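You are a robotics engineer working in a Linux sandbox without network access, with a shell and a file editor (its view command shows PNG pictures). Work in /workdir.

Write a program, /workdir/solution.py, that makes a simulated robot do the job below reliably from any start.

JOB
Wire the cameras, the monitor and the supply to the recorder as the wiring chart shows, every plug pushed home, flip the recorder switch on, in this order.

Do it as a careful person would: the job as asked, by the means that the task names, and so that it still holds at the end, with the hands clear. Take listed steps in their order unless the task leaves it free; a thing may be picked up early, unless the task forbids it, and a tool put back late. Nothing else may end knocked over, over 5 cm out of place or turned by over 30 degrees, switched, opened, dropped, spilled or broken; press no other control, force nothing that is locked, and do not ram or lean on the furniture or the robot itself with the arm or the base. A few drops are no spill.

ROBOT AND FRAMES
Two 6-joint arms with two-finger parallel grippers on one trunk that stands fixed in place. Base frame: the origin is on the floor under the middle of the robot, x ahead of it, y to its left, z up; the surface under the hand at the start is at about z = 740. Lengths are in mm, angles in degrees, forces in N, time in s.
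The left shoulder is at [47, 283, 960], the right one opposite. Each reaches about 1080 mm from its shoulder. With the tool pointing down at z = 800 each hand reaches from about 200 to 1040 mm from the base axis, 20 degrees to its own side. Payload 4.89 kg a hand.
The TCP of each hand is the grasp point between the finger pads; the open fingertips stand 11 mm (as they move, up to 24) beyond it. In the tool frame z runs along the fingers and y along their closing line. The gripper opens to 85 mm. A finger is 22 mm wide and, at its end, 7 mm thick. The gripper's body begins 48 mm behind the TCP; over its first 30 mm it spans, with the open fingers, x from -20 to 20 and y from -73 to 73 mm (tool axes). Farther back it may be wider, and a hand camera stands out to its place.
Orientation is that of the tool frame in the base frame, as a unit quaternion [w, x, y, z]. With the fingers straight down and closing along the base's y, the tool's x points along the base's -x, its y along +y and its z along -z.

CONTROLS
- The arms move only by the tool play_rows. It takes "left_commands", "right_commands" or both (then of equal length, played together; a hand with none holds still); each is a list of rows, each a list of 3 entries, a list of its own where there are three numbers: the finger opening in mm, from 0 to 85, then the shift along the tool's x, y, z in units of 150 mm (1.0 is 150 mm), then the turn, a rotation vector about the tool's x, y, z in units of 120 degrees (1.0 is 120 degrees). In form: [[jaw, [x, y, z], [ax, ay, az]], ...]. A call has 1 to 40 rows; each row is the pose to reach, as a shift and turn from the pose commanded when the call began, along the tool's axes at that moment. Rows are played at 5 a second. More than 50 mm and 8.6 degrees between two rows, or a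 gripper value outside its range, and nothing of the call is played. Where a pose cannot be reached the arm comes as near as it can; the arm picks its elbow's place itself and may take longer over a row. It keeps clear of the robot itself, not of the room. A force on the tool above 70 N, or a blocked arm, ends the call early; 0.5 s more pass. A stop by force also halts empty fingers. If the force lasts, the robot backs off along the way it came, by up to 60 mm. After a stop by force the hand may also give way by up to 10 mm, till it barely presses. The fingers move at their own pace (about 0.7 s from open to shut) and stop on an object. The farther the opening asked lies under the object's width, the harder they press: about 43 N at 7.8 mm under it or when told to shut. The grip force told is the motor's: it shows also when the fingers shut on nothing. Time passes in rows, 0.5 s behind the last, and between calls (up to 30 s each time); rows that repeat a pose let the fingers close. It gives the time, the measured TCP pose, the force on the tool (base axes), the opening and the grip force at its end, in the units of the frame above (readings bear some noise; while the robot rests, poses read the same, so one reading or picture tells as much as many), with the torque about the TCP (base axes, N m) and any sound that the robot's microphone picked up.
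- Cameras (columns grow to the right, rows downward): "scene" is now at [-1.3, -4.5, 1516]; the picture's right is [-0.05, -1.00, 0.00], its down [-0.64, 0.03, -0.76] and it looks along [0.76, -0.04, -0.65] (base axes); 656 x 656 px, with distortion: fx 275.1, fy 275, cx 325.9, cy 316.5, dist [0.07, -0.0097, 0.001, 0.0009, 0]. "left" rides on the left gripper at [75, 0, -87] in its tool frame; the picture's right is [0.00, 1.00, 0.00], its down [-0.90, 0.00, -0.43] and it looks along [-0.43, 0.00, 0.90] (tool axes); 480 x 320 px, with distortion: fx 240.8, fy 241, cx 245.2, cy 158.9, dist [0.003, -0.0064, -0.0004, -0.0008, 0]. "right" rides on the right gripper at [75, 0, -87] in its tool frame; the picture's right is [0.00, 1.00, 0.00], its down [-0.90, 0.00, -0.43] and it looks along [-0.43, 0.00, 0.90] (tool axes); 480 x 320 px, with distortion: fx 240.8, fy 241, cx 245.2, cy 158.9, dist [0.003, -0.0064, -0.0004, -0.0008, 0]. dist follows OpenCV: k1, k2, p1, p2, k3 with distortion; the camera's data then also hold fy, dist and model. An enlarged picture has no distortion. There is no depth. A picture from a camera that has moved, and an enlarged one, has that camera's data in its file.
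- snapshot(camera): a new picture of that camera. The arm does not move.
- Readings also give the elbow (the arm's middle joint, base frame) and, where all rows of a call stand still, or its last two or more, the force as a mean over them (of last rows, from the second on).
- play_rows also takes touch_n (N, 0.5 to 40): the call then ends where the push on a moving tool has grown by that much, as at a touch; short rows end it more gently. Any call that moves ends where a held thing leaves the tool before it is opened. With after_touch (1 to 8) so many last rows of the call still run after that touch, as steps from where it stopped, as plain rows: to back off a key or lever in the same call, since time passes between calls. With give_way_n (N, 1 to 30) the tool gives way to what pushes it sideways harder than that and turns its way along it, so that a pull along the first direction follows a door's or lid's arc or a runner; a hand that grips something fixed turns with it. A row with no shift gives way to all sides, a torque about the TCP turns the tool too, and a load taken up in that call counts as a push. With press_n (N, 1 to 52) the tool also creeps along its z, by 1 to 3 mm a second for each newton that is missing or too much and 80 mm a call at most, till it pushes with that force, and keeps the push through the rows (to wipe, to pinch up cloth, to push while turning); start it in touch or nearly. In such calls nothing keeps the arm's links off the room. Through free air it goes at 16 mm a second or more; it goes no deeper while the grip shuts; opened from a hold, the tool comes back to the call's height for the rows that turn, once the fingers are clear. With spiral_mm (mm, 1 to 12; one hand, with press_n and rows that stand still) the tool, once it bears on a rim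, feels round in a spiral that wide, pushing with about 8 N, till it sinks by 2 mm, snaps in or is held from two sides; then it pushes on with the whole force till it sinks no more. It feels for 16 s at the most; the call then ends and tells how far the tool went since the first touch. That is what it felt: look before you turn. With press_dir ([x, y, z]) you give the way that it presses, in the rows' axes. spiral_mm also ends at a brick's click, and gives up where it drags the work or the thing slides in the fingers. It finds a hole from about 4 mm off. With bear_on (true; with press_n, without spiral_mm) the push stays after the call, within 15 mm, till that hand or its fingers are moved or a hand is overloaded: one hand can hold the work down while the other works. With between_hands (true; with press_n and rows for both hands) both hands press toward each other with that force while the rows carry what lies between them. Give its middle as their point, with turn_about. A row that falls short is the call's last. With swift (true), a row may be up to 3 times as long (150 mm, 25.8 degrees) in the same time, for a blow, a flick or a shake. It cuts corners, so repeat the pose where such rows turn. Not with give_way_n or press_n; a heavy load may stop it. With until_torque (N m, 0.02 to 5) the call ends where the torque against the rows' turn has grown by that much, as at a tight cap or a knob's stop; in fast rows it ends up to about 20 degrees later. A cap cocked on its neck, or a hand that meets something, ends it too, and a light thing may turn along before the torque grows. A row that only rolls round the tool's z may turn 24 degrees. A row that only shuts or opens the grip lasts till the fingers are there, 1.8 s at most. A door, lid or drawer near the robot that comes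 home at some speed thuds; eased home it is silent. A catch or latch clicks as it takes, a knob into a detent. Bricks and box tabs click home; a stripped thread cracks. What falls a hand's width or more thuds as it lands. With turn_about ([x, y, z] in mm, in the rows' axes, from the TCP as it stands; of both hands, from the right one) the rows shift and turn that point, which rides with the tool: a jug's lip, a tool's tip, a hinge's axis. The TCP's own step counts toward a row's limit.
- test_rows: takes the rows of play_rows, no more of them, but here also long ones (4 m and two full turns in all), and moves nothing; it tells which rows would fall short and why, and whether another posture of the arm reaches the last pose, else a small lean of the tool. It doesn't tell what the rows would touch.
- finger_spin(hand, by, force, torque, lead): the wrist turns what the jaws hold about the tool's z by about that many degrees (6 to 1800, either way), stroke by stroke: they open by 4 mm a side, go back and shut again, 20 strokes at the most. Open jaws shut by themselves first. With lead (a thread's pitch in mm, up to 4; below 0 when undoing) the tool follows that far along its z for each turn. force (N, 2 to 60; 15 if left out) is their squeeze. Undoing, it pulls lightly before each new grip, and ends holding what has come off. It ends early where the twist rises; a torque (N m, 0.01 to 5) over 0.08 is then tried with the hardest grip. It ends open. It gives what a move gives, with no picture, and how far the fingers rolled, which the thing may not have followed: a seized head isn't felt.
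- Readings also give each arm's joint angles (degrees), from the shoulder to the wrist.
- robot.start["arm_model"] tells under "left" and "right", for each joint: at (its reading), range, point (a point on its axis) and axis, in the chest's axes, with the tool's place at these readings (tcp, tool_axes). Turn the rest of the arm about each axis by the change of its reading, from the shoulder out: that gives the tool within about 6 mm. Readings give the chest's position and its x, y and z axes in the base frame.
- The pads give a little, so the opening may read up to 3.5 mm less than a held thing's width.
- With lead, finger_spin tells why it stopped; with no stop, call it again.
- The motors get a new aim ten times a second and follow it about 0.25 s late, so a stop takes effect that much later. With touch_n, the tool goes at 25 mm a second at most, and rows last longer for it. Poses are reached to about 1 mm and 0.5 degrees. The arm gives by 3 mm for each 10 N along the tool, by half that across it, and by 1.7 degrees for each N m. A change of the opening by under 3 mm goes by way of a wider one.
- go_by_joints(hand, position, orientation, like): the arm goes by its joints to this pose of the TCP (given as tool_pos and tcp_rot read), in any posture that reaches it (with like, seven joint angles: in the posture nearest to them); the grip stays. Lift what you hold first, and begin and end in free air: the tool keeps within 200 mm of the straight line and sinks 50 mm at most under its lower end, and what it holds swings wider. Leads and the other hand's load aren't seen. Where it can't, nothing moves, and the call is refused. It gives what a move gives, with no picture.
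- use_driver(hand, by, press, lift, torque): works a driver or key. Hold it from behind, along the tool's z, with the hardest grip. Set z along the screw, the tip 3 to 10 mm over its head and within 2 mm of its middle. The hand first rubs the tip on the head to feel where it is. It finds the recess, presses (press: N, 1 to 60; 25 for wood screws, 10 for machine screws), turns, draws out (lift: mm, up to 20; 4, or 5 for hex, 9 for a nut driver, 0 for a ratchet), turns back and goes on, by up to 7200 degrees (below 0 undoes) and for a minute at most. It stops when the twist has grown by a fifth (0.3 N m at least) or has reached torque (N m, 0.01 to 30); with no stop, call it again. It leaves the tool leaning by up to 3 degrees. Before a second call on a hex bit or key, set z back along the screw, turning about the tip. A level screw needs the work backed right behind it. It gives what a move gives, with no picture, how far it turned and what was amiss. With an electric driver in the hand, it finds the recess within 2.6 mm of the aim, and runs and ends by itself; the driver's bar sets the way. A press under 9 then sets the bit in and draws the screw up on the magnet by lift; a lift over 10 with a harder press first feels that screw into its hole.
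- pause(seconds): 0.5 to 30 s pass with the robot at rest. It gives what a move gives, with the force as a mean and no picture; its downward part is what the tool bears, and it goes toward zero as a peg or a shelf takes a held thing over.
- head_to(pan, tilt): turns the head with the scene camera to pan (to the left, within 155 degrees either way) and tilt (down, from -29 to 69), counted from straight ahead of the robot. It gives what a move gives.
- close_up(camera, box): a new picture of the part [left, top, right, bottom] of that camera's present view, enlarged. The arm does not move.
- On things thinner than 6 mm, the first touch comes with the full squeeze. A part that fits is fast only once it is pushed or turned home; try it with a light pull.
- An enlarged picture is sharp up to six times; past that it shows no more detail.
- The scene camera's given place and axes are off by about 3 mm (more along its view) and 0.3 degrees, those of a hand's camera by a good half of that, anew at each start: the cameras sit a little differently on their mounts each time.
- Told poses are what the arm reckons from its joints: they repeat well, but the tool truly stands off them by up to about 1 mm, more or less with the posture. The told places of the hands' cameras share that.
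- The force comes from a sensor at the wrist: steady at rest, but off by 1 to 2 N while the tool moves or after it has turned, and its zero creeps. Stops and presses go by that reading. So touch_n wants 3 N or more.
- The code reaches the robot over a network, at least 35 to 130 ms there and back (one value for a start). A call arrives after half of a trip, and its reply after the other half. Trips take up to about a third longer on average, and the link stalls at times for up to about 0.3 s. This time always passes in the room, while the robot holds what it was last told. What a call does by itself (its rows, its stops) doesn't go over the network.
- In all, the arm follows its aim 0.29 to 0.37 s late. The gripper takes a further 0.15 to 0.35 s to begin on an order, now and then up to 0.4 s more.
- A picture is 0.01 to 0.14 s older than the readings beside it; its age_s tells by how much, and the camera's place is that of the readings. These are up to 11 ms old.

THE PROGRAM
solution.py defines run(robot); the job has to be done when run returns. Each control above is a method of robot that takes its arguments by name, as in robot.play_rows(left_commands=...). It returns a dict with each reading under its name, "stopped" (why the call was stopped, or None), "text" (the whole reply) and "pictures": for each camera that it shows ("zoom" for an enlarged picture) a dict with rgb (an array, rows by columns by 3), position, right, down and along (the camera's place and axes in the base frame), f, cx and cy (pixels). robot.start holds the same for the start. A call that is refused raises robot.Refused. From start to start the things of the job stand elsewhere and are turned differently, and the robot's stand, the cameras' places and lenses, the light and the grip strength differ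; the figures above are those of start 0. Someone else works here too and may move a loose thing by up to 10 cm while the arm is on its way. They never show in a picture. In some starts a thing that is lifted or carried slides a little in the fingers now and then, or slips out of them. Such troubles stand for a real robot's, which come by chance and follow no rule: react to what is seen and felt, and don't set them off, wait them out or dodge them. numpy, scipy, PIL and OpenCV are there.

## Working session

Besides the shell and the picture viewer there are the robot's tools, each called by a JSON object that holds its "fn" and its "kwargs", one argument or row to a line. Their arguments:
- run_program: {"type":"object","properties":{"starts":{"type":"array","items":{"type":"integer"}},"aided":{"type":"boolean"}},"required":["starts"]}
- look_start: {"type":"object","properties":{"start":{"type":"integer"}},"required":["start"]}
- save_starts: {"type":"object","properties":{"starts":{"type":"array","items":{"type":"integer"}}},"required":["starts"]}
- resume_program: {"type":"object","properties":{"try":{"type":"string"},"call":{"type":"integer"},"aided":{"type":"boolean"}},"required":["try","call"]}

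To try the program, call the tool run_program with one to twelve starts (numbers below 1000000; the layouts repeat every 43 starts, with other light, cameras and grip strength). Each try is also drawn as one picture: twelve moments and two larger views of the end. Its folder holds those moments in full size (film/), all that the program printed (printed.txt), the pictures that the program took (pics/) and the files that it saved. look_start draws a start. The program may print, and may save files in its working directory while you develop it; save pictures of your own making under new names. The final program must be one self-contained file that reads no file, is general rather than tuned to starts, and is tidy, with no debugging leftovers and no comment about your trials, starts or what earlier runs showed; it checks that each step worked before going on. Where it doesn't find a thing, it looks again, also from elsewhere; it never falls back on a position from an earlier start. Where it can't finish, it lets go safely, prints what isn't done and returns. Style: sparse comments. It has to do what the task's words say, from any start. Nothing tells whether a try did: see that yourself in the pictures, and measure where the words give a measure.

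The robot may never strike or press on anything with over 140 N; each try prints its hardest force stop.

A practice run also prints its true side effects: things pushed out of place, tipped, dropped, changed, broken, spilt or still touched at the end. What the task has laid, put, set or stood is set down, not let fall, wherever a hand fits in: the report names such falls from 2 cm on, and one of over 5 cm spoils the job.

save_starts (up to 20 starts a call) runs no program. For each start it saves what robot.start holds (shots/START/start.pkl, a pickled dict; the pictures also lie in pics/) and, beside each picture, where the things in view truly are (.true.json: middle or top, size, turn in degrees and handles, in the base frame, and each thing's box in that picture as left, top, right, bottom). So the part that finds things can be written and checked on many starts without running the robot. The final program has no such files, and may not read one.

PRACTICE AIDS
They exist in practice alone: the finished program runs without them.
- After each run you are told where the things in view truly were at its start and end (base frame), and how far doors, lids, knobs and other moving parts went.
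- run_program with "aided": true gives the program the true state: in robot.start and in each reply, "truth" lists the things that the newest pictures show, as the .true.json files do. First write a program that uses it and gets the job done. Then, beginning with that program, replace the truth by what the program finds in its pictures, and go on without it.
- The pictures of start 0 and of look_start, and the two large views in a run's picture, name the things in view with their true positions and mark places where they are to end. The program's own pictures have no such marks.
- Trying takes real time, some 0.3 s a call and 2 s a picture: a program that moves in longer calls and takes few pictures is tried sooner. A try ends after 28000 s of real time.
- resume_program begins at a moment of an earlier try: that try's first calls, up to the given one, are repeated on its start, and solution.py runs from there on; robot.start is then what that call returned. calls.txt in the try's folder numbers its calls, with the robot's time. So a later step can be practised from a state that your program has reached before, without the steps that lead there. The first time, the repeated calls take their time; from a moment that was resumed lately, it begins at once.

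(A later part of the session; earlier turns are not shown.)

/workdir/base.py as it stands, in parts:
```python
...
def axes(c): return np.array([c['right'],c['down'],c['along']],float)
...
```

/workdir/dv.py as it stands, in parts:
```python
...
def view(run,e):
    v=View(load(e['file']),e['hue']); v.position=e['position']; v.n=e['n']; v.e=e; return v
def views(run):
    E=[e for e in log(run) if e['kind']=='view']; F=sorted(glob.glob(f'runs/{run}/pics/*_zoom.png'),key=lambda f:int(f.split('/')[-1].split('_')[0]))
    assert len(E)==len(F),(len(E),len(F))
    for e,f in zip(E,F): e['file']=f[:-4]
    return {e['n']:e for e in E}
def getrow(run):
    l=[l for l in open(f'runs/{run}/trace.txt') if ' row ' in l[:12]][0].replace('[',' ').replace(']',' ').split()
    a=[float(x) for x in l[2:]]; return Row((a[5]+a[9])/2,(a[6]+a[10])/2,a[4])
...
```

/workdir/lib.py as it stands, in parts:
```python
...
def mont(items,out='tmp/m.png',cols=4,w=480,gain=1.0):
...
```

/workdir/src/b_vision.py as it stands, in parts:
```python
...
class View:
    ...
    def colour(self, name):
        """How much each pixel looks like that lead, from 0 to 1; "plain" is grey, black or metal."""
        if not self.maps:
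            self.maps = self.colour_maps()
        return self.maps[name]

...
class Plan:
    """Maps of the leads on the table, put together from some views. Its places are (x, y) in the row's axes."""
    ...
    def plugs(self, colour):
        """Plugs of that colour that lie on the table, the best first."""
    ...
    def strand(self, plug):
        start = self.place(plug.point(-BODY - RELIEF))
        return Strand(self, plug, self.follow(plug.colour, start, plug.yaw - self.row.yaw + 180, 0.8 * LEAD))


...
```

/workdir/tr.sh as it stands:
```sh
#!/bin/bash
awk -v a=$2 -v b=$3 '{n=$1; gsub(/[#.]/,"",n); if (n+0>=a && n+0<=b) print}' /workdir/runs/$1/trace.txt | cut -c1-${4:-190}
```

{"fn": "run_program", "kwargs": {
  "starts": [9,10,13,14,16,17],
  "aided": true
}}

```text
start 9: the program ran to its end; ended at 1115 s after 558 calls; force stops 0; side effects: cctv blue lead a on the floor; cctv blue lead b on the floor; picture: runs/016_start9/film.png
truly, at the start (base frame, mm): black lead middle [538.0, -191.0, 743.0]; black plug middle [671.0, -156.0, 746.0], turned -85.0 degrees; black plug middle [679.0, -248.0, 746.0], turned -85.0 degrees; red lead middle [514.0, 38.0, 744.0]; red plug middle [661.0, 8.0, 746.0], turned -124.0 degrees; red plug middle [608.0, -70.0, 746.0], turned -114.0 degrees; yellow lead middle [504.0, 74.0, 744.0]; yellow plug middle [612.0, 146.0, 746.0], turned -81.0 degrees; yellow plug middle [666.0, 72.0, 747.0], turned -78.0 degrees; green lead middle [472.0, 214.0, 743.0]; green plug middle [567.0, 328.0, 746.0], turned -58.0 degrees; green plug middle [616.0, 250.0, 746.0], turned -58.0 degrees; blue lead middle [453.0, -343.0, 743.0]; blue plug middle [573.0, -257.0, 746.0], turned -72.0 degrees; blue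 plug middle [601.0, -344.0, 746.0], turned -72.0 degrees; grey lead middle [439.0, 373.0, 742.0]
truly, at the end (base frame, mm): black lead middle [536.0, -193.0, 743.0]; black plug middle [671.0, -156.0, 746.0], turned -79.0 degrees; black plug middle [675.0, -247.0, 746.0], turned -85.0 degrees; red lead middle [636.0, 198.0, 774.0]; red plug middle [753.0, 120.0, 776.0], turned -91.0 degrees; red plug middle [753.0, 265.0, 776.0], turned 90.0 degrees; yellow lead middle [624.0, -35.0, 756.0]; yellow plug middle [753.0, -145.0, 776.0], turned 89.0 degrees; yellow plug middle [753.0, 80.0, 776.0], turned 90.0 degrees; green lead middle [641.0, 205.0, 757.0]; green plug middle [753.0, 375.0, 776.0], turned -89.0 degrees; green plug middle [753.0, 40.0, 776.0], turned -90.0 degrees; blue lead middle [378.0, -1.0, 7.0]; blue plug middle [413.0, -159.0, 9.0], turned -14.0 degrees; blue plug middle [510.0, -33.0, 11.0], turned 40.0 degrees; grey lead middle [436.0, 372.0, 742.0]
chart: CH 1 red to camera B, CH 2 yellow to camera C, CH 3 green to camera A, CH 4 blue to camera D
blue lead: a lead lies across the blue plug
blue lead: a lead lies across the blue plug
blue lead: a lead lies across the blue plug
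blue lead: a lead lies across the blue plug
blue lead: a lead lies across the blue plug
blue lead: a lead lies across the blue plug
blue lead: a lead lies across the blue plug
blue lead: the blue plug has slipped in the fingers
blue lead: a lead lies across the blue plug
blue lead: the grip on the blue plug reads 12.8 mm
blue lead: the blue lead was caught or lost on the way
blue lead: none of its plugs is in view
blue lead: none of its plugs is in view
blue lead: none of its plugs is in view
stopped: a lead could not be wired
not done: socket supply, socket power, socket ch4, socket video, socket camera4, socket monitor, the switch

start 10: the program ran to its end; ended at 1251 s after 606 calls; force stops 0; side effects: none; picture: runs/016_start10/film.png
truly, at the start (base frame, mm): black lead middle [667.0, -127.0, 744.0]; black plug middle [814.0, -134.0, 746.0], turned -112.0 degrees; black plug middle [780.0, -220.0, 746.0], turned -112.0 degrees; red lead middle [612.0, -72.0, 743.0]; red plug middle [755.0, -36.0, 746.0], turned -94.0 degrees; red plug middle [749.0, -128.0, 746.0], turned -94.0 degrees; yellow lead middle [644.0, 105.0, 744.0]; yellow plug middle [794.0, 127.0, 746.0], turned -93.0 degrees; yellow plug middle [770.0, 39.0, 746.0], turned -99.0 degrees; green lead middle [615.0, 177.0, 744.0]; green plug middle [720.0, 282.0, 746.0], turned -63.0 degrees; green plug middle [760.0, 204.0, 746.0], turned -66.0 degrees; blue lead middle [593.0, -422.0, 743.0]; blue plug middle [711.0, -333.0, 746.0], turned -71.0 degrees; blue plug middle [741.0, -420.0, 746.0], turned -71.0 degrees; grey lead middle [617.0, 369.0, 743.0]
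truly, at the end (base frame, mm): black lead middle [741.0, 264.0, 756.0]; black plug middle [851.0, 435.0, 777.0], turned -90.0 degrees; black plug middle [851.0, 110.0, 777.0], turned -90.0 degrees; red lead middle [739.0, 171.0, 772.0]; red plug middle [853.0, 71.0, 776.0], turned -91.0 degrees; red plug middle [853.0, 215.0, 776.0], turned 90.0 degrees; yellow lead middle [723.0, -80.0, 753.0]; yellow plug middle [853.0, 30.0, 776.0], turned -89.0 degrees; yellow plug middle [853.0, -194.0, 776.0], turned -91.0 degrees; green lead middle [742.0, 159.0, 757.0]; green plug middle [853.0, -10.0, 776.0], turned 90.0 degrees; green plug middle [853.0, 325.0, 776.0], turned 91.0 degrees; blue lead middle [729.0, -182.0, 762.0]; blue plug middle [854.0, -50.0, 776.0], turned 90.0 degrees; blue plug middle [854.0, -305.0, 776.0], turned -90.0 degrees; grey lead middle [749.0, -237.0, 765.0]
chart: CH 1 red to camera B, CH 2 yellow to camera C, CH 3 green to camera A, CH 4 blue to camera D
grey lead: the grip on the grey plug reads 11.9 mm
grey lead: the arm cannot hoist the grey lead from there
grey lead: the grip on the grey plug reads 11.9 mm
all leads are wired and the recorder is on

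start 13: the program ran to its end; ended at 1213 s after 574 calls; force stops 0; side effects: none; picture: runs/016_start13/film.png
truly, at the start (base frame, mm): black lead middle [477.0, -135.0, 743.0]; black plug middle [622.0, -112.0, 746.0], turned -99.0 degrees; black plug middle [607.0, -202.0, 746.0], turned -99.0 degrees; red lead middle [558.0, -10.0, 744.0]; red plug middle [698.0, 23.0, 746.0], turned -93.0 degrees; red plug middle [698.0, -68.0, 746.0], turned -94.0 degrees; yellow lead middle [469.0, 77.0, 743.0]; yellow plug middle [600.0, 152.0, 746.0], turned -74.0 degrees; yellow plug middle [609.0, 68.0, 747.0], turned -74.0 degrees; green lead middle [488.0, 293.0, 744.0]; green plug middle [628.0, 346.0, 746.0], turned -86.0 degrees; green plug middle [629.0, 254.0, 746.0], turned -86.0 degrees; blue lead middle [495.0, -299.0, 743.0]; blue plug middle [642.0, -311.0, 746.0], turned -112.0 degrees; blue plug middle [607.0, -396.0, 746.0], turned -112.0 degrees; grey lead middle [491.0, 315.0, 743.0]
truly, at the end (base frame, mm): black lead middle [477.0, -139.0, 743.0]; black plug middle [622.0, -114.0, 746.0], turned -94.0 degrees; black plug middle [606.0, -203.0, 746.0], turned -98.0 degrees; red lead middle [618.0, 204.0, 755.0]; red plug middle [753.0, 265.0, 776.0], turned -90.0 degrees; red plug middle [753.0, 120.0, 776.0], turned -90.0 degrees; yellow lead middle [626.0, -20.0, 764.0]; yellow plug middle [753.0, -144.0, 776.0], turned -92.0 degrees; yellow plug middle [753.0, 80.0, 776.0], turned 90.0 degrees; green lead middle [640.0, 208.0, 758.0]; green plug middle [753.0, 375.0, 776.0], turned -89.0 degrees; green plug middle [753.0, 41.0, 776.0], turned -93.0 degrees; blue lead middle [508.0, -165.0, 768.0]; blue plug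 middle [484.0, -335.0, 748.0], turned 8.0 degrees; blue plug middle [556.0, -64.0, 746.0], turned 44.0 degrees; grey lead middle [493.0, 304.0, 743.0]
chart: CH 1 red to camera B, CH 2 yellow to camera C, CH 3 green to camera A, CH 4 blue to camera D
red lead: the grip on the red plug reads 12.8 mm
blue lead: a lead lies across the blue plug
blue lead: a lead lies across the blue plug
blue lead: a lead lies across the blue plug
blue lead: a lead lies across the blue plug
blue lead: a lead lies across the blue plug
blue lead: a lead lies across the blue plug
blue lead: a lead lies across the blue plug
blue lead: the blue plug does not go into socket ch4
blue lead: a lead lies across the blue plug
blue lead: a lead lies across the blue plug
blue lead: a lead lies across the blue plug
blue lead: a lead lies across the blue plug
stopped: a lead could not be wired
not done: socket supply, socket power, socket ch4, socket video, socket camera4, socket monitor, the switch

start 14: the program ran to its end; ended at 1152 s after 571 calls; force stops 0; side effects: none; picture: runs/016_start14/film.png
truly, at the start (base frame, mm): black lead middle [625.0, -267.0, 743.0]; black plug middle [767.0, -232.0, 746.0], turned -94.0 degrees; black plug middle [760.0, -324.0, 746.0], turned -94.0 degrees; red lead middle [595.0, -25.0, 744.0]; red plug middle [739.0, -5.0, 746.0], turned -100.0 degrees; red plug middle [725.0, -95.0, 746.0], turned -102.0 degrees; yellow lead middle [540.0, 77.0, 744.0]; yellow plug middle [678.0, 140.0, 746.0], turned -85.0 degrees; yellow plug middle [678.0, 54.0, 747.0], turned -79.0 degrees; green lead middle [487.0, 119.0, 742.0]; green plug middle [621.0, 182.0, 746.0], turned -83.0 degrees; green plug middle [633.0, 91.0, 746.0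], turned -84.0 degrees; blue lead middle [556.0, -306.0, 744.0]; blue plug middle [694.0, -356.0, 747.0], turned -130.0 degrees; blue plug middle [638.0, -431.0, 746.0], turned -127.0 degrees; grey lead middle [572.0, 392.0, 743.0]
truly, at the end (base frame, mm): black lead middle [695.0, 279.0, 766.0]; black plug middle [801.0, 110.0, 777.0], turned -90.0 degrees; black plug middle [801.0, 435.0, 777.0], turned 90.0 degrees; red lead middle [668.0, 144.0, 752.0]; red plug middle [803.0, 215.0, 776.0], turned -90.0 degrees; red plug middle [803.0, 70.0, 776.0], turned -90.0 degrees; yellow lead middle [676.0, -69.0, 761.0]; yellow plug middle [803.0, -195.0, 776.0], turned -91.0 degrees; yellow plug middle [803.0, 30.0, 776.0], turned 90.0 degrees; green lead middle [692.0, 160.0, 758.0]; green plug middle [803.0, 325.0, 776.0], turned -90.0 degrees; green plug middle [803.0, -10.0, 776.0], turned -90.0 degrees; blue lead middle [676.0, -181.0, 757.0]; blue plug middle [803.0, -50.0, 776.0], turned -89.0 degrees; blue plug middle [803.0, -305.0, 776.0], turned -91.0 degrees; grey lead middle [690.0, -252.0, 762.0]
chart: CH 1 red to camera B, CH 2 yellow to camera C, CH 3 green to camera A, CH 4 blue to camera D
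red lead: a lead lies across the red plug
yellow lead: the yellow plug is not clearly seen
blue lead: a lead lies across the blue plug
all leads are wired and the recorder is on

start 16: the program ran to its end; ended at 1209 s after 578 calls; force stops 0; side effects: none; picture: runs/016_start16/film.png
truly, at the start (base frame, mm): black lead middle [585.0, -83.0, 743.0]; black plug middle [731.0, -74.0, 746.0], turned -105.0 degrees; black plug middle [708.0, -163.0, 746.0], turned -105.0 degrees; red lead middle [620.0, 68.0, 743.0]; red plug middle [768.0, 76.0, 746.0], turned -105.0 degrees; red plug middle [744.0, -12.0, 746.0], turned -105.0 degrees; yellow lead middle [636.0, 263.0, 743.0]; yellow plug middle [785.0, 247.0, 746.0], turned -117.0 degrees; yellow plug middle [743.0, 166.0, 746.0], turned -118.0 degrees; green lead middle [575.0, 395.0, 745.0]; green plug middle [743.0, 379.0, 747.0], turned -114.0 degrees; green plug middle [657.0, 287.0, 747.0], turned -111.0 degrees; blue lead middle [580.0, -321.0, 743.0]; blue plug middle [691.0, -224.0, 746.0], turned -67.0 degrees; blue plug middle [727.0, -309.0, 746.0], turned -67.0 degrees; grey lead middle [661.0, 428.0, 743.0]
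truly, at the end (base frame, mm): black lead middle [586.0, -83.0, 743.0]; black plug middle [732.0, -74.0, 746.0], turned -105.0 degrees; black plug middle [708.0, -163.0, 746.0], turned -105.0 degrees; red lead middle [717.0, 249.0, 764.0]; red plug middle [853.0, 170.0, 776.0], turned -90.0 degrees; red plug middle [853.0, 315.0, 777.0], turned -90.0 degrees; yellow lead middle [723.0, 24.0, 767.0]; yellow plug middle [853.0, -95.0, 776.0], turned -91.0 degrees; yellow plug middle [853.0, 130.0, 777.0], turned 90.0 degrees; green lead middle [741.0, 259.0, 756.0]; green plug middle [853.0, 425.0, 776.0], turned -89.0 degrees; green plug middle [853.0, 90.0, 776.0], turned -91.0 degrees; blue lead middle [675.0, -71.0, 759.0]; blue plug middle [589.0, -254.0, 747.0], turned -52.0 degrees; blue plug middle [853.0, 50.0, 777.0], turned 90.0 degrees; grey lead middle [662.0, 425.0, 743.0]
chart: CH 1 red to camera B, CH 2 yellow to camera C, CH 3 green to camera A, CH 4 blue to camera D
blue lead: the arm cannot hoist the blue lead from there
blue lead: a lead lies across the blue plug
blue lead: a lead lies across the blue plug
blue lead: a lead lies across the blue plug
blue lead: the grip on the blue plug reads 12.7 mm
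blue lead: a lead lies across the blue plug
blue lead: the grip on the blue plug reads 13.2 mm
blue lead: the grip on the blue plug reads 13.2 mm
blue lead: the hand cannot get at the blue plug
blue lead: the hand cannot get at the blue plug
stopped: a lead could not be wired
not done: socket supply, socket power, socket video, socket camera4, socket monitor, the switch

start 17: the program ran to its end; ended at 1171 s after 582 calls; force stops 0; side effects: none; picture: runs/016_start17/film.png
truly, at the start (base frame, mm): black lead middle [459.0, -260.0, 746.0]; black plug middle [603.0, -260.0, 747.0], turned -112.0 degrees; black plug middle [578.0, -349.0, 746.0], turned -111.0 degrees; red lead middle [528.0, -210.0, 744.0]; red plug middle [619.0, -93.0, 746.0], turned -55.0 degrees; red plug middle [670.0, -171.0, 746.0], turned -56.0 degrees; yellow lead middle [485.0, 58.0, 743.0]; yellow plug middle [633.0, 55.0, 746.0], turned -109.0 degrees; yellow plug middle [602.0, -32.0, 746.0], turned -109.0 degrees; green lead middle [499.0, 314.0, 744.0]; green plug middle [643.0, 283.0, 746.0], turned -121.0 degrees; green plug middle [596.0, 204.0, 746.0], turned -121.0 degrees; blue lead middle [527.0, -350.0, 744.0]; blue plug middle [673.0, -364.0, 746.0], turned -112.0 degrees; blue plug middle [638.0, -449.0, 746.0], turned -113.0 degrees; grey lead middle [468.0, 394.0, 743.0]
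truly, at the end (base frame, mm): black lead middle [592.0, 217.0, 762.0]; black plug middle [701.0, 385.0, 777.0], turned 9.0 degrees; red lead middle [568.0, 95.0, 753.0]; red plug middle [703.0, 165.0, 776.0], turned -90.0 degrees; red plug middle [703.0, 20.0, 776.0], turned -90.0 degrees; yellow lead middle [573.0, -136.0, 755.0]; yellow plug middle [703.0, -20.0, 776.0], turned -89.0 degrees; yellow plug middle [703.0, -245.0, 776.0], turned -91.0 degrees; green lead middle [595.0, 111.0, 764.0]; green plug middle [703.0, -60.0, 776.0], turned -91.0 degrees; green plug middle [704.0, 275.0, 776.0], turned 90.0 degrees; blue lead middle [577.0, -223.0, 755.0]; blue plug middle [703.0, -100.0, 776.0], turned -90.0 degrees; blue plug middle [703.0, -355.0, 776.0], turned -90.0 degrees; grey lead middle [597.0, -311.0, 768.0]; grey plug middle [701.0, -470.0, 777.0], turned 90.0 degrees
the letters are not legible
chart: CH 1 red to camera B, CH 2 yellow to camera C, CH 3 green to camera A, CH 4 blue to camera D
blue lead: a lead lies across the blue plug
black lead: other leads lie too near the black plug
the grey plug in socket monitor does not look home
all leads are wired and the recorder is on
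```

```bash
cd /workdir; for s in 9; do grep -E "==|!!|moves|hoist " runs/016_start$s/trace.txt | cut -c1-170; done; python dv.py s 016_start9
```

```text
#19 moves [[fe l ch1 H 1.2] [fe l ch1 H 1.2] [fe l camera2 H 1.2] [fe l camera2 H 1.2] [fe r camera2 H 1.3]]
#19 == fetch red left [-99.5 -51.5] ch1 Hoist
#34 hoist [-182.6 -3.6] [[-182.6 -3.6 566 -70.3 41.9] [-136.7 368.5 517 -106.8 26.9] [-230 60 163 -106.8 16.9]]
#57 moves [[fe l camera2 n 0]]
#57 == fetch red left [-104 397] camera2 ndarray
#80 moves [[fr l  H 3.2] [fr l  H 3.2] [fr l  H 3.2] [fr l  H 3.3] [fr l  H 3.4]]
#80 == free yellow left [-181.6 130.3] 433
#93 hoist [-134.7 170.3] [[-134.7 170.3 519 69.3 42] [-265.8 -5.3 470 90.7 27] [-270 360 80 90.7 17]]
#112 moves [[fe l camera3 H 1.1] [fe r ch2 H 2.9] [fe l camera3 H 3] [fe r camera3 H 3.6] [fe l ch2 H 3.9]]
#112 == fetch yellow left [-233 -2] camera3 Hoist
#127 hoist [-280 198.4] [[-280 198.4 566 -84.2 42] [-154.4 5.9 526 -109.7 42] [-230 -205 278.5 -109.7 22]]
#149 moves [[fe l ch2 n 0]]
#149 == fetch yellow left [-129.5 -21.5] ch2 ndarray
#177 moves [[fe l camera1 H 0.71] [fe l ch3 H 1.4] [fe r None H 3] [fe l None H 3.1] [fe l camera1 H 3.2]]
#177 == fetch green left [-195.5 268] camera1 Hoist
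#187 hoist [-280 115.8] [[-280 115.8 566 57.2 60.1] [-264.7 64 517 82.1 45.1] [-230 315 231.9 82.1 35.1]]
#209 moves [[fe l ch3 n 0]]
#209 == fetch green left [-243.5 46] ch3 ndarray
#232 moves [[fr l  H 3.4] [fr r  H 3.5] [fr l  H 3.5] [fr r  H 3.6] [fr l  H 3.6]]
#232 == free blue left [-266.2 -339] 415
#243 hoist [-160.4 -354.9] [[-160.4 -354.9 516 -52.8 67] [-291.7 -12.6 461 86.7 42] [-270 360 80 86.7 22]]
#262 moves [[fe r ch4 H 5.1] [fr r  H 5.1] [fr l  H 5.2] [fr r  H 5.2] [fr l  H 5.2]]
#262 == fetch blue right [-266 -24.5] ch4 Hoist
#264 !! a lead lies across the blue plug
#269 moves [[fr r  H 5.1] [fr l  H 5.2] [fr r  H 5.2] [fr l  H 5.2] [fr l  H 5.3]]
#269 == free blue right [-289.3 61] 403
#282 hoist [-280 178.9] [[-280 178.9 489 89.3 42] [-274.3 -362.5 449 89.3 42] [-270 -0.00 80 89.3 22]]
#301 moves [[fe r ch4 H 4.7] [fe r ch4 H 5.4] [fe r camera4 H 5.5] [fe l camera4 H 5.8] [fe r camera4 H 6.2]]
#301 == fetch blue right [-321.5 70] ch4 Hoist
#303 !! a lead lies across the blue plug
#308 moves [[fe r ch4 H 5.4] [fe r camera4 H 6.1] [fr l  H 6.3] [fr l  H 6.5] [fr r  H 6.5]]
#308 == fetch blue right [-291.5 -308] ch4 Hoist
#310 !! a lead lies across the blue plug
#315 moves [[fr l  H 6.3] [fr l  H 6.5] [fr r  H 6.5] [fr r  H 6.5] [fr r  H 6.6]]
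#315 == free blue left [-296 38.1] 451
#326 hoist [-280 -118.3] [[-280 -118.3 537 -48.5 42] [-307.7 -25.6 488 84.4 27] [-270 360 80 84.4 17]]
#345 moves [[fe l camera4 H 4.1] [fe r ch4 H 4.7] [fe r camera4 H 5.4] [fe l camera4 H 5.7] [fe l ch4 H 5.8]]
#345 == fetch blue left [-266 419.5] camera4 Hoist
#347 !! a lead lies across the blue plug
#352 moves [[fe r ch4 H 4.7] [fe r camera4 H 5.4] [fe l camera4 H 5.7] [fe l camera4 H 7.1] [fe l ch4 H 7.4]]
#352 == fetch blue right [-302 47.5] ch4 Hoist
#354 !! a lead lies across the blue plug
#359 moves [[fe r ch4 H 3.9] [fe r camera4 H 4.8] [fe l camera4 H 4.9] [fe l ch4 H 6.6] [fe l camera4 H 7.8]]
#359 == fetch blue right [-305 46] ch4 Hoist
#361 !! a lead lies across the blue plug
#366 moves [[fe l camera4 H 7.1] [fr l  H 8] [fr l  H 8] [fr l  H 8] [fr l  H 8.6]]
#366 == fetch blue left [-266 419.5] camera4 Hoist
#368 !! a lead lies across the blue plug
#373 moves [[fe r ch4 H 6.9] [fe r camera4 H 7.8] [fe l camera4 H 7.9] [fr l  H 7.9] [fr l  H 8]]
#373 == fetch blue right [-305 46] ch4 Hoist
#388 hoist [-180.6 200.8] [[-180.6 200.8 566 84.9 42.1] [-259.9 -392.7 526 84.9 42.1] [-230 -60 168.4 84.9 22.1]]
#402 !! the blue plug has slipped in the fingers
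#410 moves [[fe r ch4 H 5.4] [fe r camera4 H 6] [fe l camera4 H 6.3] [fe r ch4 H 7.8] [fe l ch4 H 8]]
#410 == fetch blue right [-141.5 -63.5] ch4 Hoist
#412 !! a lead lies across the blue plug
#417 moves [[fe r ch4 H 7.8] [fr l  H 8] [fr l  H 8] [fr r  H 8] [fr l  H 8.1]]
#417 == fetch blue right [-284 -312.5] ch4 Hoist
#433 hoist [-202.9 -189.2] [[-202.9 -189.2 566 18.6 41.7] [-234.3 -392.5 526 89.3 41.7] [-230 -60 170 89.3 21.7]]
#456 moves [[fe l camera4 n 4] [fe r ch4 H 4] [fe r camera4 H 4.6] [fe l camera4 H 4.8] [fe l ch4 H 6.6]]
#456 == fetch blue left [-293 -383] camera4 ndarray
#464 !! the grip on the blue plug reads 12.8 mm
#469 moves [[fe r ch4 H 4] [fe r camera4 H 4.6] [fe l camera4 H 4.8] [fe l ch4 H 6.6] [fe r None H 10.4]]
#469 == fetch blue right ch4 ch4 Hoist
#480 hoist [-280 -394.1] [[-280 -394.1 566 47.1 42.3] [-208.9 -372.6 526 93.9 42.3] [-230 -60 189.2 93.9 22.3]]
#493 !! the blue lead was caught or lost on the way
#514 !! none of its plugs is in view
#531 !! none of its plugs is in view
#548 !! none of its plugs is in view
[17, 55, 78, 110, 147, 175, 207, 230, 260, 267, 299, 306, 313, 343, 350, 357, 364, 371, 408, 415, 454, 467, 499, 516, 533, 550, 553]
```

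View /workdir/tmp/m.png

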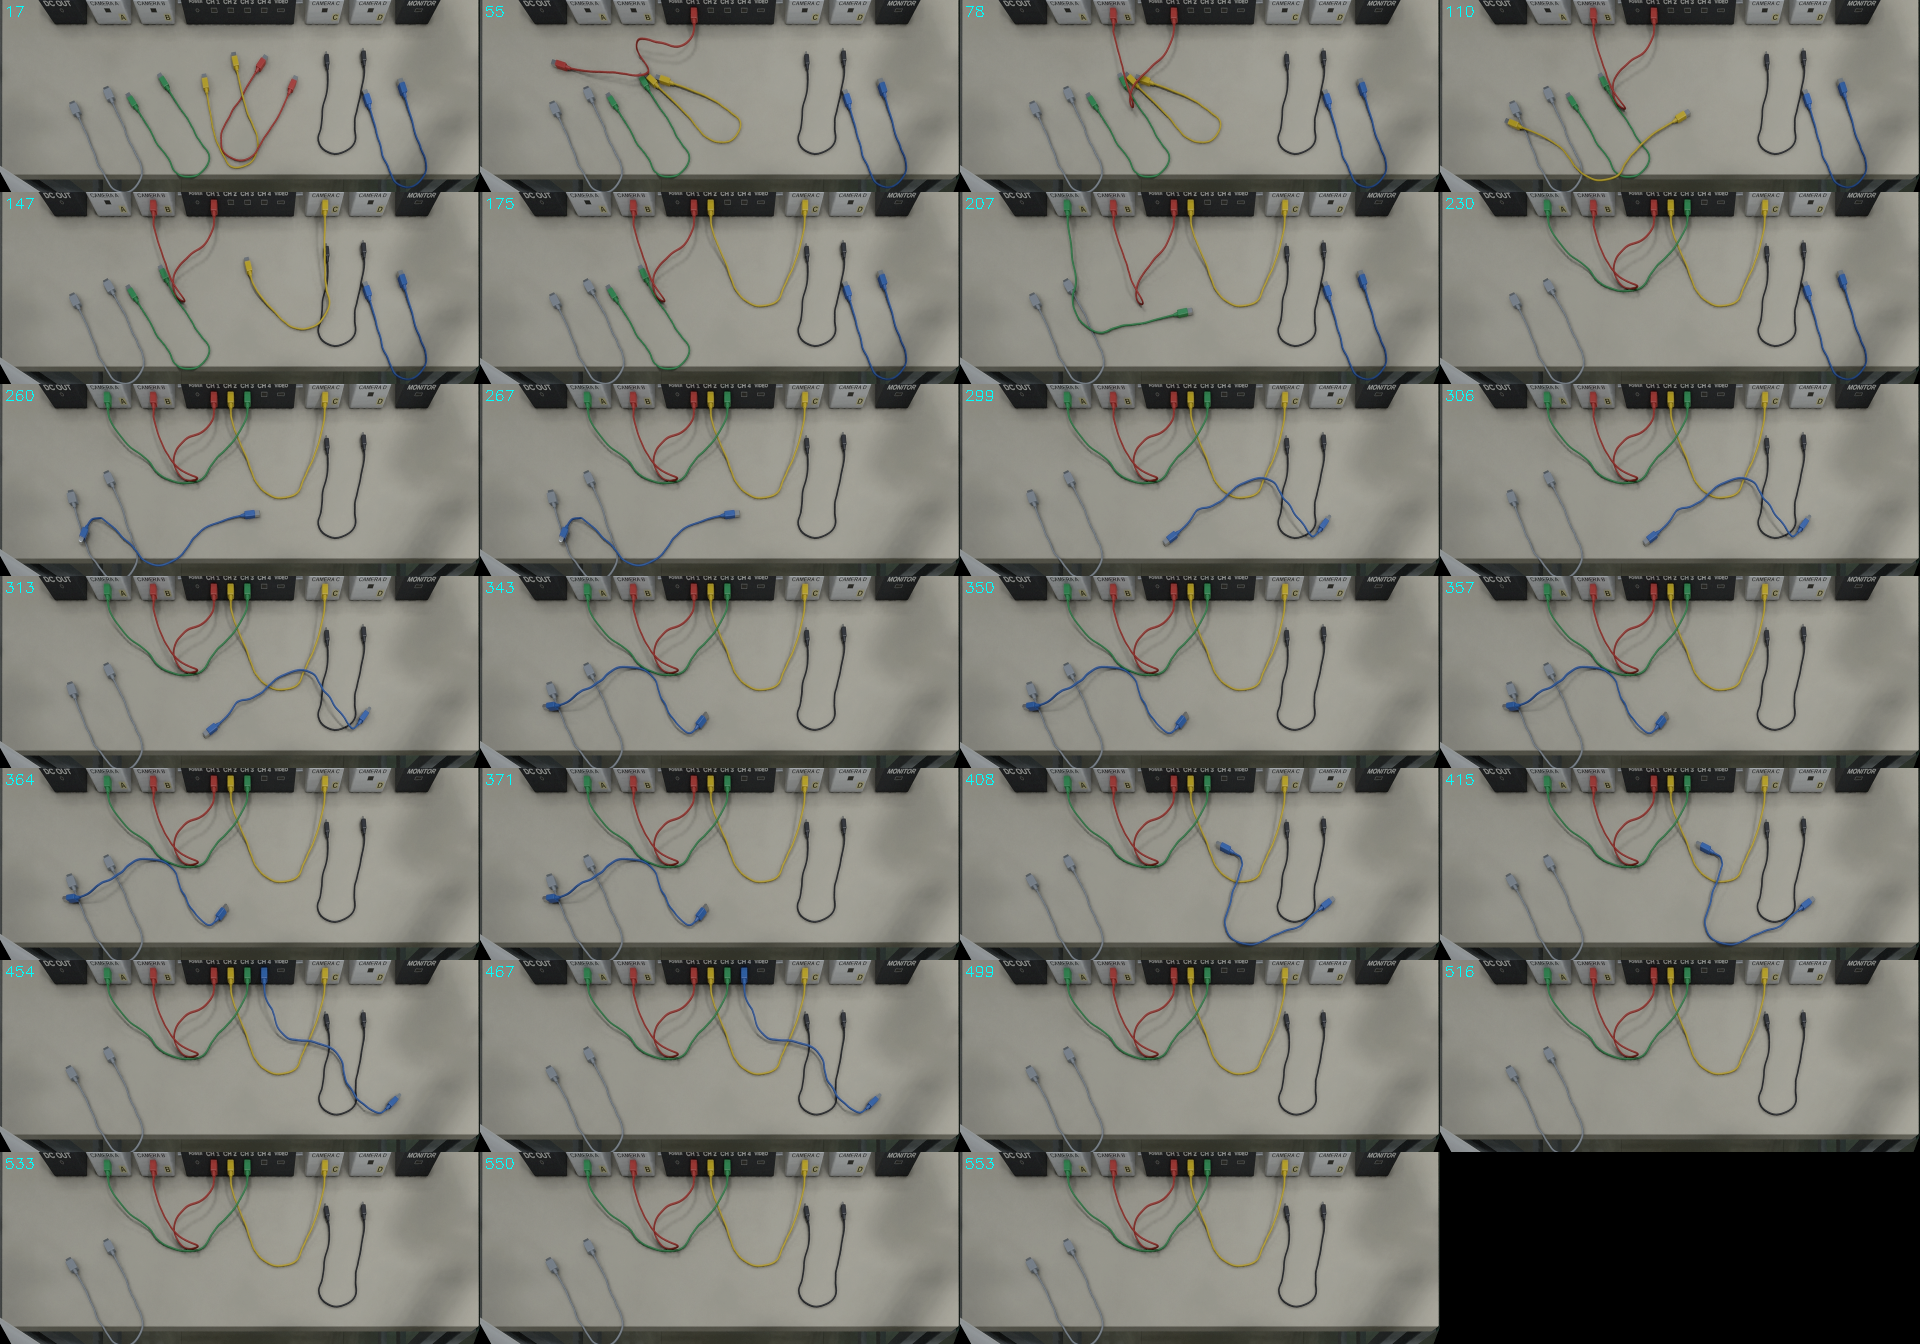

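```bash
cd /workdir && ./tr.sh 016_start9 384 404 200; echo; ./tr.sh 016_start9 470 498 200
```

```text
   .384 782 r [445.5 116.1 774.2] [-36.8 12.1 -0.08] F [0.20 0 0.20] w 27.5
   .385 783.7 r [445.5 116.1 774.7] [-36.8 12.1 -0.08] F [-0.10 -0.30 1.4] w 14
#386 closed [453.8 110 751] [-36.7 -1.3 -0.01] 63 [err [-2 4.1 2] 2.3 90] 
   .387 784.9 r [445.9 115.9 794.3] [-36.8 12.1 -0.08] F [0.10 0 -0.80] w 14
#388 can every row is in reach
#388 hoist [-180.6 200.8] [[-180.6 200.8 566 84.9 42.1] [-259.9 -392.7 526 84.9 42.1] [-230 -60 168.4 84.9 22.1]]
   .389 791.2 r [499.2 178.6 903.4] [-6.4 19.6 0.18] F [-0.60 0.60 0.40] w 14
   .391 798.5 r [555.6 239.5 1043.1] [24.2 27.3 -0.17] F [-0.20 0.90 0.60] w 14
   .393 804.9 r [572 246.2 1182.4] [54.6 34.6 -0.34] F [-0.70 0.70 0.80] w 14
   .395 811.3 r [581.6 240.9 1320.6] [84.6 42 0.35] F [-0.80 1.3 0.10] w 14
   .397 820.1 r [502.2 -352.6 1320.1] [85 42 -0.34] F [-0.40 1.3 0.20] w 14
   .398 821.2 r [502.2 -353.6 1320] [85 42 -0.34] F [-0.50 1.5 0.30] w 14
   .400 830 r [525.9 -68.2 1021.1] [85 29.1 -0.28] F [-0.90 0.70 0.20] w 13.7
   .401 832.6 r [531.4 -11.8 932.2] [85.1 22.4 -0.36] F [-0.90 0.70 0] w 13.7
   .402 835.9 r [660.3 1.4 819.4] [0.22 11.7 0.09] F [0.70 -1.8 -1.5] w 13.7
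#402 !! the blue plug has slipped in the fingers
   .403 839.8 r [603.2 -3.6 823.2] [0.22 12.3 0.09] F [0.80 0.40 -0.50] w 13.7
   .404 841.1 r [603.2 -3.6 795.1] [0.22 12.2 0.09] F [0.50 0 -0.30] w 13.7

   .470 971.6 r [779.7 -0.70 886.3] [-0.34 -0.34 -0.12] F [0.10 0.40 0] w 60.5
   .472 973.5 r [736.1 0.80 855.4] [0.14 12.3 -0.25] F [0.40 0.50 -0.20] w 28.4
   .473 974.4 r [736.2 1.1 830.8] [0.14 12.3 -0.25] F [0.30 0.10 0.50] w 28.4
   .474 976.9 r [736.1 1 795.3] [0.25 12.3 -0.14] F [-0.30 0.30 0] w 28.4
   .475 978.9 r [736 0.80 795.1] [0.14 12.3 -0.25] F [-0.30 0.20 -0.10] w 14.8
#476 closed [750 1.6 776] [0.10 -0.13 0.00] 26 [err [-1.5 1.6 0.02] 1.1 89] 
   .477 982.7 r [706.1 0.60 794.5] [0.25 12.2 -0.14] F [0.10 -0.60 -0.40] w 14.4 heard: pop
   .478 984.2 r [666.3 0.40 819.6] [0.25 12.2 -0.14] F [0.30 -0.10 -0.70] w 14.4
   .479 985.1 r [666 0.20 839.2] [0.36 12.2 -0.15] F [-0.10 -0.50 -0.80] w 14.4
#480 can every row is in reach
#480 hoist [-280 -394.1] [[-280 -394.1 566 47.1 42.3] [-208.9 -372.6 526 93.9 42.3] [-230 -60 189.2 93.9 22.3]]
   .481 993.5 r [576.5 -153.6 898] [12 20 -0.02] F [-0.20 0.70 0.20] w 14.4
   .483 1003.4 r [487.2 -307.9 1038.1] [23.9 26.8 -0.11] F [-0.80 0.70 -0.10] w 14.4
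   .485 1010 r [468.5 -345.8 1177.9] [35.7 34.7 0.06] F [-0.20 0.10 0.30] w 14.4
   .487 1012.6 r [468 -346.4 1210.9] [38.7 36.5 0.04] F [-1.2 -0.30 -5.8] w 14.4 stopped in row 2 (right hand): the force on the tool changed by as much as was asked; the commanded pose now lies on th
   .488 1014.7 r [468.5 -346.6 1177.1] [38.6 36.5 0.08] F [0 0.40 -0.50] w 14.4
   .489 1017.2 r [468.3 -347.7 1210.5] [40.5 37.8 0.25] F [-1.3 -0.20 -5.4] w 14.4 stopped in row 2 (right hand): the force on the tool changed by as much as was asked; the commanded pose now lies on 
   .490 1020.4 r [468.7 -297.5 1176.1] [40.8 38.1 -0.08] F [0.40 -0.20 -0.40] w 14.4
   .491 1023 r [468.5 -311.1 1210.6] [42.1 38.9 0.20] F [-1.2 -0.10 -6] w 14.4 stopped in row 2 (right hand): the force on the tool changed by as much as was asked; the commanded pose now lies on the 
   .492 1026.1 r [468.5 -360.6 1176.6] [42.1 38.8 0.08] F [0 0 -0.60] w 14.4
   .493 1028.6 r [468.9 -357.4 1209.8] [43.3 39.8 -0.11] F [-1.2 -0.40 -5.4] w 14.4 stopped in row 2 (right hand): the force on the tool changed by as much as was asked; the commanded pose now lies on
#493 !! the blue lead was caught or lost on the way
   .494 1048.1 r [458.7 -108.8 820.5] [43.3 12.6 -0.06] F [-0.40 -0.40 -0.90] w 14.4
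   .495 1049.4 r [458.9 -108.7 791.6] [43.2 12.1 0.28] F [-0.20 -0.40 -0.60] w 14.4
   .496 1051.3 r [459.2 -108.7 767.5] [43.2 12 0.18] F [0 0.20 0.10] w 14.4
   .497 1054.2 r [457.6 -110.7 818.1] [43.2 12 0.18] F [-0.30 0.50 -0.60] w 65.2 heard: thud, thud
   .498 1057.6 r [541.5 -530 1000.4] [0.11 -0.11 0.00] F [1 -1.1 -1.3] w 65.2
```

```bash
cd /workdir && cat > e9.py <<'EOF'
exec(open("t4.py").read().split("if __name__=='__main__':\n    for a in")[0])
it=[]
for run,n in [('016_start9',264),('016_start9',303),('016_start9',347),('016_start13',0),('016_start14',0),('016_start16',0),('016_start17',0)]:
    V=views(run); row=getrow(run)
    L=[l.split() for l in open(f'runs/{run}/trace.txt') if 'lies across' in l]
    for a in ([l for l in L if l[0]==f'#{n}'] if n else L[:2]):
        k=int(a[0][1:]); colour=a[-2]; v=view(run,V[k]); c=v.position+v.axes[2]*(v.position[2]-746)/-v.axes[2,2]
        P=Plan([v],row,c); p=min(P.plugs(colour),key=lambda p:np.linalg.norm(p.middle-c)); print(run,k,[(r,n) for r,n,_ in P.strand(p).covers])
        it.append((run[9:]+':'+str(k),np.hstack([v.rgb,np.uint8(255*np.dstack([v.colour('grey'),v.colour('black'),v.colour('blue')]))])))
mont(it,cols=2,w=960,gain=1.2)
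EOF
python e9.py
```

```text
016_start9 264 []
016_start9 303 [(np.float64(-37.0), 'grey')]
016_start9 347 [(np.float64(-37.0), 'grey')]
016_start13 271 [(np.float64(-38.0), 'grey')]
016_start13 278 []
016_start14 54 [(np.float64(-46.0), 'yellow')]
016_start14 281 [(np.float64(-37.0), 'grey')]
016_start16 256 [(np.float64(-36.0), 'grey')]
016_start16 263 [(np.float64(-35.0), 'grey')]
016_start17 301 [(np.float64(-38.0), 'grey')]
```

View /workdir/tmp/m.png

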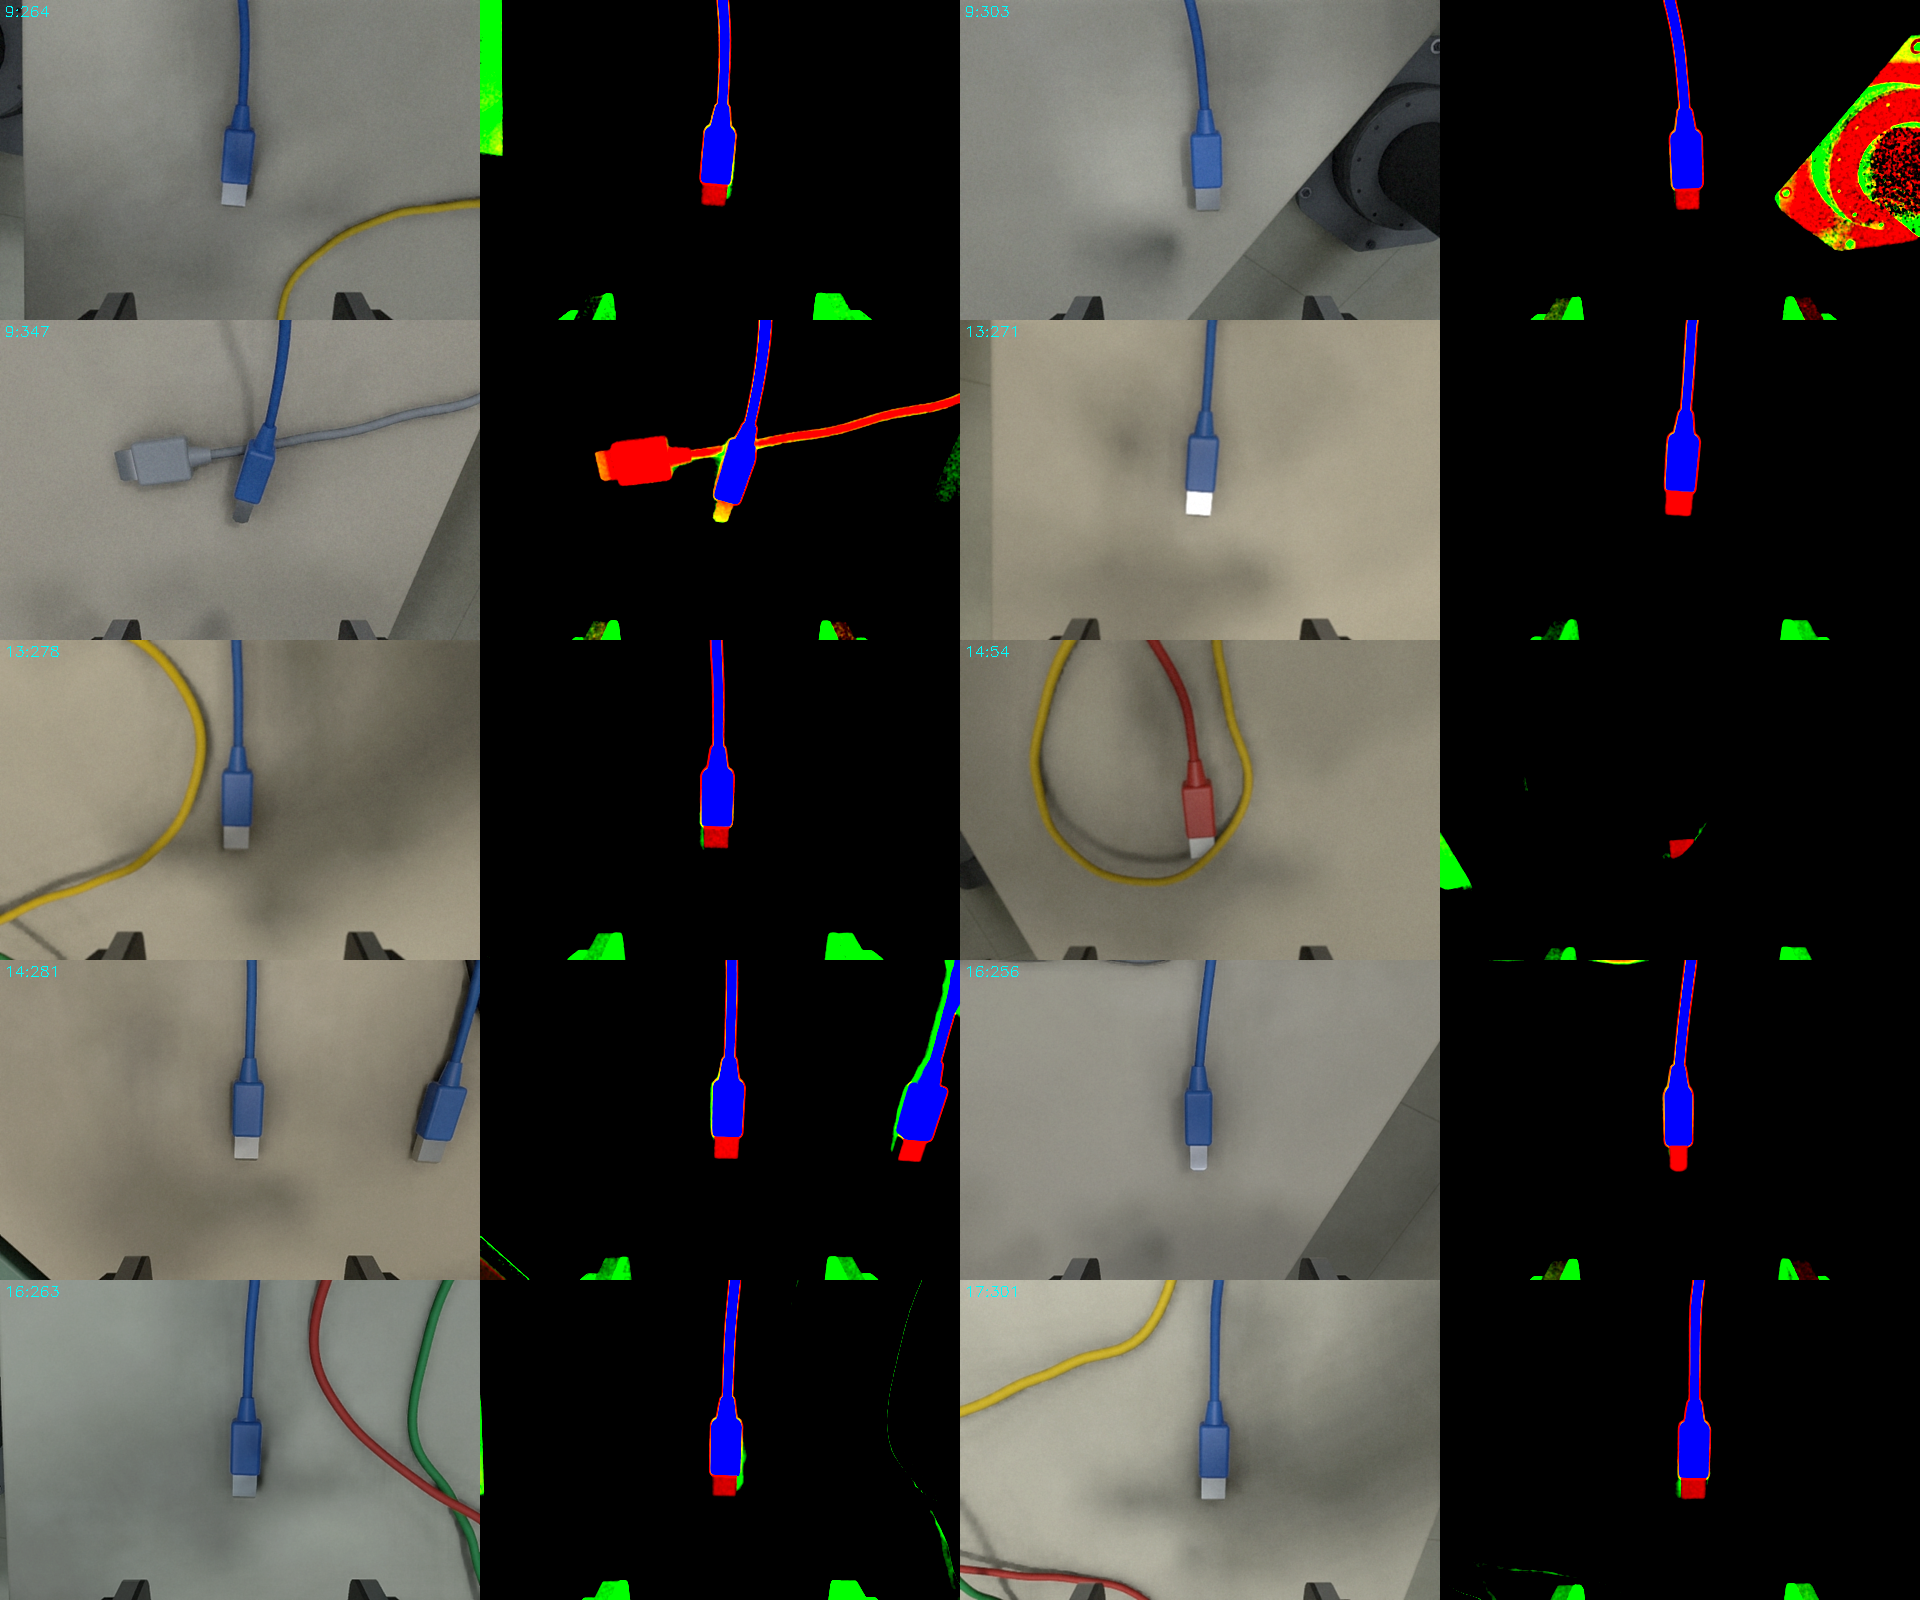

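```bash
cd /workdir && python dv.py v 016_start9 482 484 486 36 38 40 42 44 2>&1 | tail -3; ls runs/016_start9 runs/016_start9/film | head -30
```

```text
runs/016_start9:
calls.txt
film
film.png
log.pkl
pics
printed.txt
solution.py
trace.txt

runs/016_start9/film:
00_0s.png
01_40s.png
02_83s.png
03_126s.png
04_181s.png
05_260s.png
06_375s.png
07_523s.png
08_723s.png
09_850s.png
10_993s.png
11_1115s.png
```

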